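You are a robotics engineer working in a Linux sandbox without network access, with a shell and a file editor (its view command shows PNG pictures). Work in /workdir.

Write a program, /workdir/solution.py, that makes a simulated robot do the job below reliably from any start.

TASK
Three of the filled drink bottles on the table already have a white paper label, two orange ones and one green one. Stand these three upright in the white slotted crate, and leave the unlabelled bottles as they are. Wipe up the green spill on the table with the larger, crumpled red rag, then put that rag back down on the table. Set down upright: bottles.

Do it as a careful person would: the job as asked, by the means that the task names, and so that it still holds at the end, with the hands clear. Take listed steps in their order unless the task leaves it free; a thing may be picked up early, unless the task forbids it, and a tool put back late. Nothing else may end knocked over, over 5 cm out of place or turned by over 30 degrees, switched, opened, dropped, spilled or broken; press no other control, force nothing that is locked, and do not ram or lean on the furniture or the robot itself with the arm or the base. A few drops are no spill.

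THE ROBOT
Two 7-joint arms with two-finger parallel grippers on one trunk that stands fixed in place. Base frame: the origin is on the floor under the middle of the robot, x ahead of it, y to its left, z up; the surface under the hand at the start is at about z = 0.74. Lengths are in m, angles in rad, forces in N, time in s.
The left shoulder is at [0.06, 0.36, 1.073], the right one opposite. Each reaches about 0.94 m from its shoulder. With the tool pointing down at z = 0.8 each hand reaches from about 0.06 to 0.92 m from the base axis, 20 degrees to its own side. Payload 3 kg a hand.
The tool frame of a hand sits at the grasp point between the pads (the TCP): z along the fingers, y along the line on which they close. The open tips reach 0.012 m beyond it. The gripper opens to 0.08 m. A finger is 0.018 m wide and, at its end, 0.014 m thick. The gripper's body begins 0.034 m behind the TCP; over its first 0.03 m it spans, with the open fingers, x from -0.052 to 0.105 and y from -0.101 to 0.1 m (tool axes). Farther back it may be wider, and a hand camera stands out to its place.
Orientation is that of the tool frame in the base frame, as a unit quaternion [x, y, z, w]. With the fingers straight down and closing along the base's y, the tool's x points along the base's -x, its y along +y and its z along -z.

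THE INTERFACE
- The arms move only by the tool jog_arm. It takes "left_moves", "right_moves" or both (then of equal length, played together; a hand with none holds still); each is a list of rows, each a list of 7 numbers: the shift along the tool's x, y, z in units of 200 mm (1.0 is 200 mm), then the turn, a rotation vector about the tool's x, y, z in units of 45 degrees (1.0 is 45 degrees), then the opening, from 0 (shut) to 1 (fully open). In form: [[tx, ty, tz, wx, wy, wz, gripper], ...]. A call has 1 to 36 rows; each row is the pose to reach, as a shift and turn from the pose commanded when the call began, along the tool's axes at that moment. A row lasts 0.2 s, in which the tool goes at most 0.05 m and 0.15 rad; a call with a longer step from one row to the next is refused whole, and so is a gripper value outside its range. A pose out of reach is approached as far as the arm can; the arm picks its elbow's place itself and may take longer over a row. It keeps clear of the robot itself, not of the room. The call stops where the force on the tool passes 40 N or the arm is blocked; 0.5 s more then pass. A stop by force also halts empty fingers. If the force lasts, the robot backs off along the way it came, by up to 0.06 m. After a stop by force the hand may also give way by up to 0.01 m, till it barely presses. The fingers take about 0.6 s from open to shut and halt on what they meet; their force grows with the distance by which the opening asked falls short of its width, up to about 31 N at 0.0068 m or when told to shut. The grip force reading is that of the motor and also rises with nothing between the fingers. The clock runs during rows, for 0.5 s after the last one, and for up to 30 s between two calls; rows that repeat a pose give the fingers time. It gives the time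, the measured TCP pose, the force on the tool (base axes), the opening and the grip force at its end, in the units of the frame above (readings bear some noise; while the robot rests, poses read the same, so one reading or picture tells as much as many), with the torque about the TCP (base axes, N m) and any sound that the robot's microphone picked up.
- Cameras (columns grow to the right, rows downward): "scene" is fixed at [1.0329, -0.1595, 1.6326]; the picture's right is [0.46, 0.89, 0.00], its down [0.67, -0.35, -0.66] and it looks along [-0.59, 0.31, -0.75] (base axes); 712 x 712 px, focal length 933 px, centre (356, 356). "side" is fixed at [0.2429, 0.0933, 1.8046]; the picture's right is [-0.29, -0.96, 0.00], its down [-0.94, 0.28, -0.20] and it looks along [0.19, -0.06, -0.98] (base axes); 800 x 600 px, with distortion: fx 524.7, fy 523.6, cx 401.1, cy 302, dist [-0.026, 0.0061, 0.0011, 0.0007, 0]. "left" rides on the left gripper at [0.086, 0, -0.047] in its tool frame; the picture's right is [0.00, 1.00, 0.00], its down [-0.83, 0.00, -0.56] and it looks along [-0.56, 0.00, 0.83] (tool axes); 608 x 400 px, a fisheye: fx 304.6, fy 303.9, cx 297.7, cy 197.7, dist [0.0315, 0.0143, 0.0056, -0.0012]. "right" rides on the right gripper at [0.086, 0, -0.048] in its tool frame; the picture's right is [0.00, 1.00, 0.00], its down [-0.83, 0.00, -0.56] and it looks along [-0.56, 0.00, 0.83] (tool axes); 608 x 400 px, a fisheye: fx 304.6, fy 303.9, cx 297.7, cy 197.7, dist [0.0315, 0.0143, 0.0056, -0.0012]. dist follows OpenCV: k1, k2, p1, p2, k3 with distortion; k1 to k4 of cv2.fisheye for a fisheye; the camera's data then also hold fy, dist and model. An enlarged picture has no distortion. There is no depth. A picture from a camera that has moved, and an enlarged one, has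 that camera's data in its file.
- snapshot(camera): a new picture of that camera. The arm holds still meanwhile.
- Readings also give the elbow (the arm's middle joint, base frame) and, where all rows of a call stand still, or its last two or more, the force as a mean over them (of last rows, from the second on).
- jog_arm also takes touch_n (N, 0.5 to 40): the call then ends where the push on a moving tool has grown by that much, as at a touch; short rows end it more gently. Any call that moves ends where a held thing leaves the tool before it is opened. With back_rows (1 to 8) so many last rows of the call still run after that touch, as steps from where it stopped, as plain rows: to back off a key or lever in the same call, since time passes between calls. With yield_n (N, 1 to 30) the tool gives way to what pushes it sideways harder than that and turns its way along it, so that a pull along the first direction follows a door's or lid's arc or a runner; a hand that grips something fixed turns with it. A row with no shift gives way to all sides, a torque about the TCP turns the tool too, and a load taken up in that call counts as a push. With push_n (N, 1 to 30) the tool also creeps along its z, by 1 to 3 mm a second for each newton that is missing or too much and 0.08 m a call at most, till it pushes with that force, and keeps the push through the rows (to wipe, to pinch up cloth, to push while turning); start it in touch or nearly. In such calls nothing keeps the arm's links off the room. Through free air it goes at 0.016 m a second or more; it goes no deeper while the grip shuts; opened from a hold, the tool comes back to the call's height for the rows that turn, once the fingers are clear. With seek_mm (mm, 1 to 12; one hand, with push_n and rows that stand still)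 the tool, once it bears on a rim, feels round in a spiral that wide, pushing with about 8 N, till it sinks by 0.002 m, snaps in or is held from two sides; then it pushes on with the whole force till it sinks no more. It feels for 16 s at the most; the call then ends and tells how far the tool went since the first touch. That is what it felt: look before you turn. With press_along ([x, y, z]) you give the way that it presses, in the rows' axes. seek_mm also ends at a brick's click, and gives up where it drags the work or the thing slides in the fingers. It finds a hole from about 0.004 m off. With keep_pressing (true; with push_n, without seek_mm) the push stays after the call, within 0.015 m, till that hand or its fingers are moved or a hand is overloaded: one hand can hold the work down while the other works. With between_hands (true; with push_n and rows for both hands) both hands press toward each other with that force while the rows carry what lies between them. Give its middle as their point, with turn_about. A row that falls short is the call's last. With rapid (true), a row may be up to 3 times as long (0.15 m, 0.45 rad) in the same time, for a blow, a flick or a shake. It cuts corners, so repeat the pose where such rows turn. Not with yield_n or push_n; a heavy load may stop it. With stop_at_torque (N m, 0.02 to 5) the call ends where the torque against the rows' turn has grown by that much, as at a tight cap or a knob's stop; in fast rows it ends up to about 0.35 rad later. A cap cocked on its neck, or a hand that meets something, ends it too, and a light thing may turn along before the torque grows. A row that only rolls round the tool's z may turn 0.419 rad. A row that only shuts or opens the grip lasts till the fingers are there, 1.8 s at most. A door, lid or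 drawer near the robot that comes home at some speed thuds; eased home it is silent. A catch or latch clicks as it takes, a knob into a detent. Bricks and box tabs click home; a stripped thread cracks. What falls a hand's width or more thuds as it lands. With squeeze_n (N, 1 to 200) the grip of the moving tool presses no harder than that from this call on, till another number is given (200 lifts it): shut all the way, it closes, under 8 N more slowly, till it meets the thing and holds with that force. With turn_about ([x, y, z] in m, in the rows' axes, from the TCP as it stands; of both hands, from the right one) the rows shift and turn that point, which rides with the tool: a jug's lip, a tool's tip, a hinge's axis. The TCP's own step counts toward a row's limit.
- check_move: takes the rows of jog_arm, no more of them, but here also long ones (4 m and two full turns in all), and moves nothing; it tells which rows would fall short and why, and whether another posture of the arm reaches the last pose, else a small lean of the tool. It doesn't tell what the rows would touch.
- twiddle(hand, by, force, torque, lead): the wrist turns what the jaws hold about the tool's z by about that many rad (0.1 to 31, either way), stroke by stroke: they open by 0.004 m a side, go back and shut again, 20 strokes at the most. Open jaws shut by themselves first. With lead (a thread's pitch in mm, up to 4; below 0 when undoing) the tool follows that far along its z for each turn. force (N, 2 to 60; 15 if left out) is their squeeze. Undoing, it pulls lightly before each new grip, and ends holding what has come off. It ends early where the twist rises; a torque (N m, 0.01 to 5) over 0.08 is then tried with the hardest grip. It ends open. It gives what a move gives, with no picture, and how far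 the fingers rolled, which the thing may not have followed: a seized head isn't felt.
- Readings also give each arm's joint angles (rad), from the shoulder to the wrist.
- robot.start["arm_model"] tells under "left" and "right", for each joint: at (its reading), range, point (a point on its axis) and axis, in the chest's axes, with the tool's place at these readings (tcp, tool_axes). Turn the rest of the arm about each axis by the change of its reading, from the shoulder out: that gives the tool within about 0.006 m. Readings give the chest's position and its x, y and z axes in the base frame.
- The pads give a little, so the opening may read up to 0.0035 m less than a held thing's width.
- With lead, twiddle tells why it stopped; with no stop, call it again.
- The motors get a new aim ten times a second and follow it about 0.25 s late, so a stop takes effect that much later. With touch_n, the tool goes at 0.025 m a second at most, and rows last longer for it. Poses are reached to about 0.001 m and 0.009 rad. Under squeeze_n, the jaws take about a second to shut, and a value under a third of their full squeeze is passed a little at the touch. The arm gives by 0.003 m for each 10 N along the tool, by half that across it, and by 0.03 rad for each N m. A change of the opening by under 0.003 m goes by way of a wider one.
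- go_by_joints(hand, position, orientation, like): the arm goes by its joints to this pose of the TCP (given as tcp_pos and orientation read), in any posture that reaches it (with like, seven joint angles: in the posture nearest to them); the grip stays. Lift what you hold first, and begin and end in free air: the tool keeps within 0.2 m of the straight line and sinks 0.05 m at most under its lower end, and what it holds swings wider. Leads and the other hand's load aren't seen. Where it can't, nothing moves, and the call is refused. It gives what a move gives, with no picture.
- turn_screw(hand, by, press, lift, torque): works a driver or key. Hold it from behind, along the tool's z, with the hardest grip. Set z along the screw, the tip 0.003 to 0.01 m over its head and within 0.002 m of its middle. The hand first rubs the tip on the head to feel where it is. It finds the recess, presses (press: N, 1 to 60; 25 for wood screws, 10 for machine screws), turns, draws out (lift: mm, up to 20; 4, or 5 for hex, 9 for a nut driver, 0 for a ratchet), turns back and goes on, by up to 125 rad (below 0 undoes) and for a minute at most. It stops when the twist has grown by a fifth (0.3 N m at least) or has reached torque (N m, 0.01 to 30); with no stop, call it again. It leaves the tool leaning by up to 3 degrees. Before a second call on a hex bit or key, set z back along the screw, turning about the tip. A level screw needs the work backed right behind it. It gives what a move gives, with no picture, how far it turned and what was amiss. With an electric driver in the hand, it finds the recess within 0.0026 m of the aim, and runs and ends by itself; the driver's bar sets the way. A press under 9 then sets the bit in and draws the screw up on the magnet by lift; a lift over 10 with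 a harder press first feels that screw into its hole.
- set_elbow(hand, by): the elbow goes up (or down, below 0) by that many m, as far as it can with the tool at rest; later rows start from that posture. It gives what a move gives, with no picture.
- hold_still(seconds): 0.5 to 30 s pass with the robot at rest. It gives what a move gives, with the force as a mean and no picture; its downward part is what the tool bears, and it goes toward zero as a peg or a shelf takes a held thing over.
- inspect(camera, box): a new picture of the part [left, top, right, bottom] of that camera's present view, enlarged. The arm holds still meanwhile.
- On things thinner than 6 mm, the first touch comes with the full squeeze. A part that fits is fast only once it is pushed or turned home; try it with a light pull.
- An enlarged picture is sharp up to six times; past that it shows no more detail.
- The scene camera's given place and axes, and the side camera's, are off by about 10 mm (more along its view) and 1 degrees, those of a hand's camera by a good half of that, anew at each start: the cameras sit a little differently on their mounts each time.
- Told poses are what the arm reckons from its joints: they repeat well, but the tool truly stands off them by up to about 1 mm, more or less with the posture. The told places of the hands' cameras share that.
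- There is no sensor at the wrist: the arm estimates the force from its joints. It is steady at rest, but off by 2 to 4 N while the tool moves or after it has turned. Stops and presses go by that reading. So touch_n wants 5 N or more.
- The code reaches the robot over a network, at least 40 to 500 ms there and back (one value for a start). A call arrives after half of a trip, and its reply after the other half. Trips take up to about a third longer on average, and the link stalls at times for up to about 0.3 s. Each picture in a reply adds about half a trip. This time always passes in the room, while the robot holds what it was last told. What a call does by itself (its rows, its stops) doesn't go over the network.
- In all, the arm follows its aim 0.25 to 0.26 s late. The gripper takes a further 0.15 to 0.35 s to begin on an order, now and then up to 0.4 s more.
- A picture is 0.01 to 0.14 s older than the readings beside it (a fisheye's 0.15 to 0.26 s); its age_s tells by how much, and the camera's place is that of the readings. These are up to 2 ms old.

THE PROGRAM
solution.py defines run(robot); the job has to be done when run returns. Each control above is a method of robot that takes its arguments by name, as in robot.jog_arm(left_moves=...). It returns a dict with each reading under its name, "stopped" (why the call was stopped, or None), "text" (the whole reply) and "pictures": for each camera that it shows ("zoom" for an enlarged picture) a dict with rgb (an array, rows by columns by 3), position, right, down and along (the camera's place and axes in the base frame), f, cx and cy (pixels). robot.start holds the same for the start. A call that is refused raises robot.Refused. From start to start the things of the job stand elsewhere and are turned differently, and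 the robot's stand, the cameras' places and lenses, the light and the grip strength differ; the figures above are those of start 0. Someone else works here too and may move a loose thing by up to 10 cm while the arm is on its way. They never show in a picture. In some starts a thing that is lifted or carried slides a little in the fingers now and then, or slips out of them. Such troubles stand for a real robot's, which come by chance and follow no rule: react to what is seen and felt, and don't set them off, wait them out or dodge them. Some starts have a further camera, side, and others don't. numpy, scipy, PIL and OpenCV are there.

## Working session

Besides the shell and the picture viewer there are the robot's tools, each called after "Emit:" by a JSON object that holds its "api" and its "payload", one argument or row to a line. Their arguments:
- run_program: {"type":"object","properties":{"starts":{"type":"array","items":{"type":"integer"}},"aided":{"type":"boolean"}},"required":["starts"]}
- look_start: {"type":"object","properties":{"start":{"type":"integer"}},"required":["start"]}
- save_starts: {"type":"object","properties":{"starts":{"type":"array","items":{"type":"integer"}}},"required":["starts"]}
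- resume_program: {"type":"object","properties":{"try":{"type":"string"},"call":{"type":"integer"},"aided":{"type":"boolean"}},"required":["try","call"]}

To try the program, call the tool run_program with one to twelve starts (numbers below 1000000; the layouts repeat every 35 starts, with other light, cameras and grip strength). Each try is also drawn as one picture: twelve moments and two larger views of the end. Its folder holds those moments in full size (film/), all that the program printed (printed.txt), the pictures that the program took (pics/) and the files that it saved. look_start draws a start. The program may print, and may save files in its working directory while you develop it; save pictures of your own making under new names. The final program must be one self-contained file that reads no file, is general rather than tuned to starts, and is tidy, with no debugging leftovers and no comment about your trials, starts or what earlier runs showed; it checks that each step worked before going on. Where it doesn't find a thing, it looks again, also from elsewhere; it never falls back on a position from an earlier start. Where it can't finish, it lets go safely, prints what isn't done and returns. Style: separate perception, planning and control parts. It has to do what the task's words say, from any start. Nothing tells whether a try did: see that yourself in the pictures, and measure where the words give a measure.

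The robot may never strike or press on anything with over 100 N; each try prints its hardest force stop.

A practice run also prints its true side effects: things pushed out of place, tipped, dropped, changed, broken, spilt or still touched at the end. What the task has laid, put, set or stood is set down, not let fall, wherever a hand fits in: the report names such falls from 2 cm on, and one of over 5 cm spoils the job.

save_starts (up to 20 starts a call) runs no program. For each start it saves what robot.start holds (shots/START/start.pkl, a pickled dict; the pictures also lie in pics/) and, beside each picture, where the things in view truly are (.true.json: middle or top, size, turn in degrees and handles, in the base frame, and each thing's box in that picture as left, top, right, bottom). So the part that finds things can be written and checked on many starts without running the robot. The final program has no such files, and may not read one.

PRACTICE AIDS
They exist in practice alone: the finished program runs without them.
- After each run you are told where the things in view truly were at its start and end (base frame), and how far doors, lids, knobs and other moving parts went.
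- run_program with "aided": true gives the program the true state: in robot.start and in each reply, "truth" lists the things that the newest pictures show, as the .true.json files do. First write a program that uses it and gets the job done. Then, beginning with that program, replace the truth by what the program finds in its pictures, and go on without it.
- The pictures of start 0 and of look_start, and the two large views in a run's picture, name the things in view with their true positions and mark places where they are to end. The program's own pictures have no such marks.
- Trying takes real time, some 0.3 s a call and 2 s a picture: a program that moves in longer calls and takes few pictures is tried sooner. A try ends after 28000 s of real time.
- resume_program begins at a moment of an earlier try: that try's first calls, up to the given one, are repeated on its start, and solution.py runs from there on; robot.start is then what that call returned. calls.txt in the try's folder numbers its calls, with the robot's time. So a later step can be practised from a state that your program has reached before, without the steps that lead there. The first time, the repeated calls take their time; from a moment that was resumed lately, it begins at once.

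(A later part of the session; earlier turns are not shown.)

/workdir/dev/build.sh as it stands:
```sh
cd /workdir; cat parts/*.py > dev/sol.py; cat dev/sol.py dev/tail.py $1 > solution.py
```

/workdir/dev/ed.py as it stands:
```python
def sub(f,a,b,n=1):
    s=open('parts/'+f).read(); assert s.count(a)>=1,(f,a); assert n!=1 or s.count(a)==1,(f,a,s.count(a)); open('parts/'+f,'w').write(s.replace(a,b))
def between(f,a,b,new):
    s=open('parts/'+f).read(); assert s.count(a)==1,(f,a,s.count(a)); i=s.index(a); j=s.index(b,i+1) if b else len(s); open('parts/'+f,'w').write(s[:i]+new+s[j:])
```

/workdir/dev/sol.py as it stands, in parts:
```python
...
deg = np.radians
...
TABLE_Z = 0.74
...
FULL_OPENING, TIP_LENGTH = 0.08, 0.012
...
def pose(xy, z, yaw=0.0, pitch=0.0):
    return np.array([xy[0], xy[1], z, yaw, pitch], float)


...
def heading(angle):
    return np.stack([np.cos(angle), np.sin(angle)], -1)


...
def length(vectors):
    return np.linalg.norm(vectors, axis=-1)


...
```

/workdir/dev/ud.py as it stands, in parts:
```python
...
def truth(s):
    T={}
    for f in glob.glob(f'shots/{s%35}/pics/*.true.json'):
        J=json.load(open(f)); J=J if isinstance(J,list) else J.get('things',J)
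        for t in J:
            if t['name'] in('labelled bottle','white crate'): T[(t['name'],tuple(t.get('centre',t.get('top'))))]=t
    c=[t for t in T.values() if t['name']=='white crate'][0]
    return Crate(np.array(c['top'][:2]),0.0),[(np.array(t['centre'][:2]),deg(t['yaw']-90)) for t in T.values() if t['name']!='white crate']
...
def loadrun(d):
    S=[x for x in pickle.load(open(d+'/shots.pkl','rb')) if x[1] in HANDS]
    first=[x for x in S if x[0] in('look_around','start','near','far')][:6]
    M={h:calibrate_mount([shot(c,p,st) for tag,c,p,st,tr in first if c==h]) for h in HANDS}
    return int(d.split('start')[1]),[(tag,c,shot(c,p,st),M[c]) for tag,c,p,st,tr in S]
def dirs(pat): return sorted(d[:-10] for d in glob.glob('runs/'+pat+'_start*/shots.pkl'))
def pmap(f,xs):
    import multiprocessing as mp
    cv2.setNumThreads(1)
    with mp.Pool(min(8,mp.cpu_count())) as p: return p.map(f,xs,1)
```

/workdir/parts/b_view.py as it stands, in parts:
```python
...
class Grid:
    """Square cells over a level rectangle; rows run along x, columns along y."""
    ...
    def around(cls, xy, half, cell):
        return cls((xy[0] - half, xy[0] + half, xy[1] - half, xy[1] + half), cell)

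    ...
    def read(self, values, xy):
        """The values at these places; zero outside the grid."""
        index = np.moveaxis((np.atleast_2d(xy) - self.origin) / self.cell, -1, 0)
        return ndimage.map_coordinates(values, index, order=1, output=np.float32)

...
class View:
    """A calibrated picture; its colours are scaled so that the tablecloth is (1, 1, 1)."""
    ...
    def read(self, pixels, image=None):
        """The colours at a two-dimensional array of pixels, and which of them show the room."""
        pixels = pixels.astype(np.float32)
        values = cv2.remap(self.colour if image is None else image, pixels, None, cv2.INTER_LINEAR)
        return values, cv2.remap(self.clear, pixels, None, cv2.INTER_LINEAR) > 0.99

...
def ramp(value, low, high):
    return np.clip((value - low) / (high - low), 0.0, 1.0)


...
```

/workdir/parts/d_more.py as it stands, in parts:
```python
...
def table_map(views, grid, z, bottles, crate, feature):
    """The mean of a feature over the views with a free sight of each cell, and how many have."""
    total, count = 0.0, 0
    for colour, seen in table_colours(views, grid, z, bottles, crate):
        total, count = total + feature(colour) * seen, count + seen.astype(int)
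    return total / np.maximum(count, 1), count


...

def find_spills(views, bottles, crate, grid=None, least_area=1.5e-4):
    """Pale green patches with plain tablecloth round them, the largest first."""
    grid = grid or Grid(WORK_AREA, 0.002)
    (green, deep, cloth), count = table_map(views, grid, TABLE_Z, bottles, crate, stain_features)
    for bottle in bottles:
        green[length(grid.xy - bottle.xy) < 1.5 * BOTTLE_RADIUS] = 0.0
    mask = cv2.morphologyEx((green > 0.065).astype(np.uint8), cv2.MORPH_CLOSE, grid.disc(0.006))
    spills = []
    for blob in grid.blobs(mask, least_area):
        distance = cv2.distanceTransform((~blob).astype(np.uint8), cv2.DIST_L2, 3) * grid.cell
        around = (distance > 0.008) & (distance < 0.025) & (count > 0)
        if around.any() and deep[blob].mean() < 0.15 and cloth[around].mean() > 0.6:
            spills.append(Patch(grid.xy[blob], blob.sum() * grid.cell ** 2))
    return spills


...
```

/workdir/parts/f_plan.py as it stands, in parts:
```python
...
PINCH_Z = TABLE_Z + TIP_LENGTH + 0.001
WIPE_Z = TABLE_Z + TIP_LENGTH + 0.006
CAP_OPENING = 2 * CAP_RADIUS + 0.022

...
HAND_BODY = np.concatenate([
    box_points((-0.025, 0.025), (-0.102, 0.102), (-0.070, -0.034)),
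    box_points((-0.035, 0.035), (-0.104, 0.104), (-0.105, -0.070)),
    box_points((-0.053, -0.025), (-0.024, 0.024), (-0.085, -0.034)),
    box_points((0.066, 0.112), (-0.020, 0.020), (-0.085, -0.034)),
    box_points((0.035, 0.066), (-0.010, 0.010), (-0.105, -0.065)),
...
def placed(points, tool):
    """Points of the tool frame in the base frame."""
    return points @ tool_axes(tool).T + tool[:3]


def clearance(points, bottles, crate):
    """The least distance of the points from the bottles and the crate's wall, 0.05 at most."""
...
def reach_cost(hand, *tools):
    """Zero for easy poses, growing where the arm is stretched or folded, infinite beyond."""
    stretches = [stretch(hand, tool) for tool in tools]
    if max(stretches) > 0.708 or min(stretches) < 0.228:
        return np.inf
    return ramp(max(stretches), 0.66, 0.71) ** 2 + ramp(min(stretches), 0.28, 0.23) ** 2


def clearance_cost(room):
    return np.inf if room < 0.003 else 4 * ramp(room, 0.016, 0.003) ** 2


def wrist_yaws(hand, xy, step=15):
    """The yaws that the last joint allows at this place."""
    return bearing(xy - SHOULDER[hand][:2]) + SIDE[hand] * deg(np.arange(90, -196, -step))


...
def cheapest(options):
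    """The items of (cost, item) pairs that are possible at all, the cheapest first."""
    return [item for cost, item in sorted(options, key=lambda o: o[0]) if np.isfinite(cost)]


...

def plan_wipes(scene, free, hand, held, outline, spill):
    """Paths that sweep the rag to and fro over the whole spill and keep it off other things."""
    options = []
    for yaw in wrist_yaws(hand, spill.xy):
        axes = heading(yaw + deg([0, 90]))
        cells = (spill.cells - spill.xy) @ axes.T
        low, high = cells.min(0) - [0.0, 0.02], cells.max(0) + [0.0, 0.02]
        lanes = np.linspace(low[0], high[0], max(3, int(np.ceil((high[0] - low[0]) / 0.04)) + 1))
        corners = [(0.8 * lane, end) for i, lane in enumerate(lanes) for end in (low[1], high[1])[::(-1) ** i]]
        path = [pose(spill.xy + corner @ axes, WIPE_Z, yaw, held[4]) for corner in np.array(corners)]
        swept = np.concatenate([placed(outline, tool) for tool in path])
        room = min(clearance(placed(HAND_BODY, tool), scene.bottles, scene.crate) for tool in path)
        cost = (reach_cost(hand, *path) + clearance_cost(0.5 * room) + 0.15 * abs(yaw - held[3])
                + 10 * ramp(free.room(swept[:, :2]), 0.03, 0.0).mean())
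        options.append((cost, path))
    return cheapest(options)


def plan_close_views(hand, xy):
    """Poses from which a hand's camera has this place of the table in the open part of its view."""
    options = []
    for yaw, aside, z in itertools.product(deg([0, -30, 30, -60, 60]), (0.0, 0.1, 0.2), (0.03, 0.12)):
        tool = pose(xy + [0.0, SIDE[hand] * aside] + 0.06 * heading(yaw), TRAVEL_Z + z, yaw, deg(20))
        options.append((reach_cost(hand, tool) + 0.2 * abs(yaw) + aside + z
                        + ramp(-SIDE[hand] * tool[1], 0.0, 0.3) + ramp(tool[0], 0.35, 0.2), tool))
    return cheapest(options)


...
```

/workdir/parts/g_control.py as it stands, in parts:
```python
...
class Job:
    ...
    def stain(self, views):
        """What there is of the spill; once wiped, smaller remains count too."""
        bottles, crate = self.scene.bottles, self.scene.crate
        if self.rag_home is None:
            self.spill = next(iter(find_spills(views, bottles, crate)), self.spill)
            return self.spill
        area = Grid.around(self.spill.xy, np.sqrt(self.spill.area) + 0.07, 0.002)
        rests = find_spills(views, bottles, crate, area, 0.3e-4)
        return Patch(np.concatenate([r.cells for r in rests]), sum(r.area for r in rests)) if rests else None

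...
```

```bash
cd /workdir && cat > /tmp/e.py <<'EOF'
import sys; sys.path.insert(0,'dev')
from ed import *
sub('d_more.py' if 'WIPE_Z =' in open('parts/d_more.py').read() else 'f_plan.py','WIPE_Z = TABLE_Z + TIP_LENGTH + 0.006','WIPE_Z = TABLE_Z + TIP_LENGTH + 0.004')
between('f_plan.py','def plan_wipes(','def plan_close_views','''def strokes(cells):
    """The corners of a zigzag over these cells; its strokes run along the second axis."""
    low, high = cells.min(0), cells.max(0)
    lanes = np.linspace(low[0], high[0], max(3, int(np.ceil((high[0] - low[0]) / WIPE_LANE)) + 1))
    ends = low[1] - WIPE_OVERRUN, high[1] + WIPE_OVERRUN
    return np.array([(lane, end) for i, lane in enumerate(lanes) for end in ends[::(-1) ** i]])


def plan_wipes(scene, free, hand, held, outline, spill):
    """Paths that sweep the rag both ways over the whole spill and keep it off other things."""
    options = []
    for yaw in wrist_yaws(hand, spill.xy):
        axes = heading(yaw + deg([0, 90]))
        cells = (spill.cells - spill.xy) @ axes.T
        corners = np.concatenate([strokes(cells), -strokes(-cells[:, ::-1])[:, ::-1]])
        path = [pose(spill.xy + corner @ axes, WIPE_Z, yaw, held[4]) for corner in corners]
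        swept = np.concatenate([placed(outline, tool) for tool in path])
        room = min(clearance(placed(HAND_BODY, tool), scene.bottles, scene.crate) for tool in path)
        cost = (reach_cost(hand, *path) + clearance_cost(0.5 * room) + 0.15 * abs(yaw - held[3])
                + 10 * ramp(free.room(swept[:, :2]), 0.03, 0.0).mean())
        options.append((cost, path))
    return cheapest(options)


''')
f='d_more.py' if 'CAP_OPENING =' in open('parts/d_more.py').read() else 'f_plan.py'
sub(f,'CAP_OPENING = 2','WIPE_LANE, WIPE_OVERRUN = 0.04, 0.02\nCAP_OPENING = 2')
sub('d_more.py','def find_spills(views, bottles, crate, grid=None, least_area=1.5e-4):','def find_spills(views, bottles, crate, grid=None, least_area=1.5e-4, least_green=0.065):')
sub('d_more.py','(green > 0.065)','(green > least_green)')
EOF
python3 /tmp/e.py && sh dev/build.sh && cat > dev/t_st.py <<'EOF'
from ud import *
def one(d):
    s,L=loadrun(d); C,B=truth(s); xy=C.xy+[0.347-0.766,-0.16-0.222]; g=Grid.around(xy,0.13,0.002); o=[]
    A=[l for l in L if l[0]=='look_around']; K=[l for l in L if l[0]=='look_closely']
    for part in [[k] for k in K]+[A[-6:]]:
        V=[View(l[2],l[3]) for l in part]
        (gr,deep,cloth),n=table_map(V,g,TABLE_Z,[],C,stain_features)
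        near=length(g.xy-xy)<.07
        o.append('%.3f %s'%(gr[near].max(),' '.join(str([(round(float(p.area)*1e4,1),round(float(length(p.xy-xy))*100)) for p in find_spills(V,[],C,g,0.15e-4,t)]) for t in (0.02,0.03))))
    return '%d %s'%(s,' | '.join(o))
if __name__=='__main__': print('\n'.join(pmap(one,dirs(sys.argv[1]))))
EOF
python3 dev/t_st.py 010; python3 dev/t_st.py 008
```

```text
146 0.007 [] [] | 0.001 [] []
148 0.059 [(1.7, 5)] [(1.1, 5)] | 0.027 [(0.6, 6)] []
149 0.070 [(4.0, 4)] [(3.2, 4)] | 0.059 [(4.8, 4)] [(2.8, 4)]
150 0.086 [(2.4, 6)] [(1.7, 6)] | 0.009 [] [] | 0.004 [] []
152 0.008 [] [] | 0.002 [] []
156 0.007 [] [] | 0.003 [] []
157 0.007 [] [] | 0.001 [] []
159 0.004 [] [] | 0.001 [] []
160 0.101 [(5.3, 2)] [(4.0, 2)] | 0.005 [] [] | 0.000 [] []
161 0.004 [] [] | 0.000 [] []
162 0.009 [] [] | 0.001 [] []
163 0.108 [(4.1, 5)] [(3.5, 5)] | 0.010 [] [] | 0.002 [] []
106 0.001 [] []
107 0.000 [] []
108 0.000 [] []
109 0.000 [] []
115 0.175 [(45.0, 0)] [(41.8, 0)]
118 0.001 [] []
120 0.001 [] []
121 0.188 [(42.8, 0)] [(40.3, 0)]
131 0.001 [] []
134 0.002 [] []
135 0.002 [] []
138 0.000 [] []
```

```bash
cd /workdir && cat > /tmp/e.py <<'EOF'
import sys; sys.path.insert(0,'dev')
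from ed import *
sub('g_control.py','rests = find_spills(views, bottles, crate, area, 0.3e-4)','rests = find_spills(views, bottles, crate, area, least_area=0.15e-4, least_green=0.024)')
EOF
python3 /tmp/e.py && sh dev/build.sh && python3 -c "
for s in (1004,7025,35027,70028,350031,700032,999984,14008,210009,490010,3520,840023): print(s,s%35,end='; ')"
```

```text
1004 24; 7025 25; 35027 27; 70028 28; 350031 31; 700032 32; 999984 34; 14008 8; 210009 9; 490010 10; 3520 20; 840023 23; 
```

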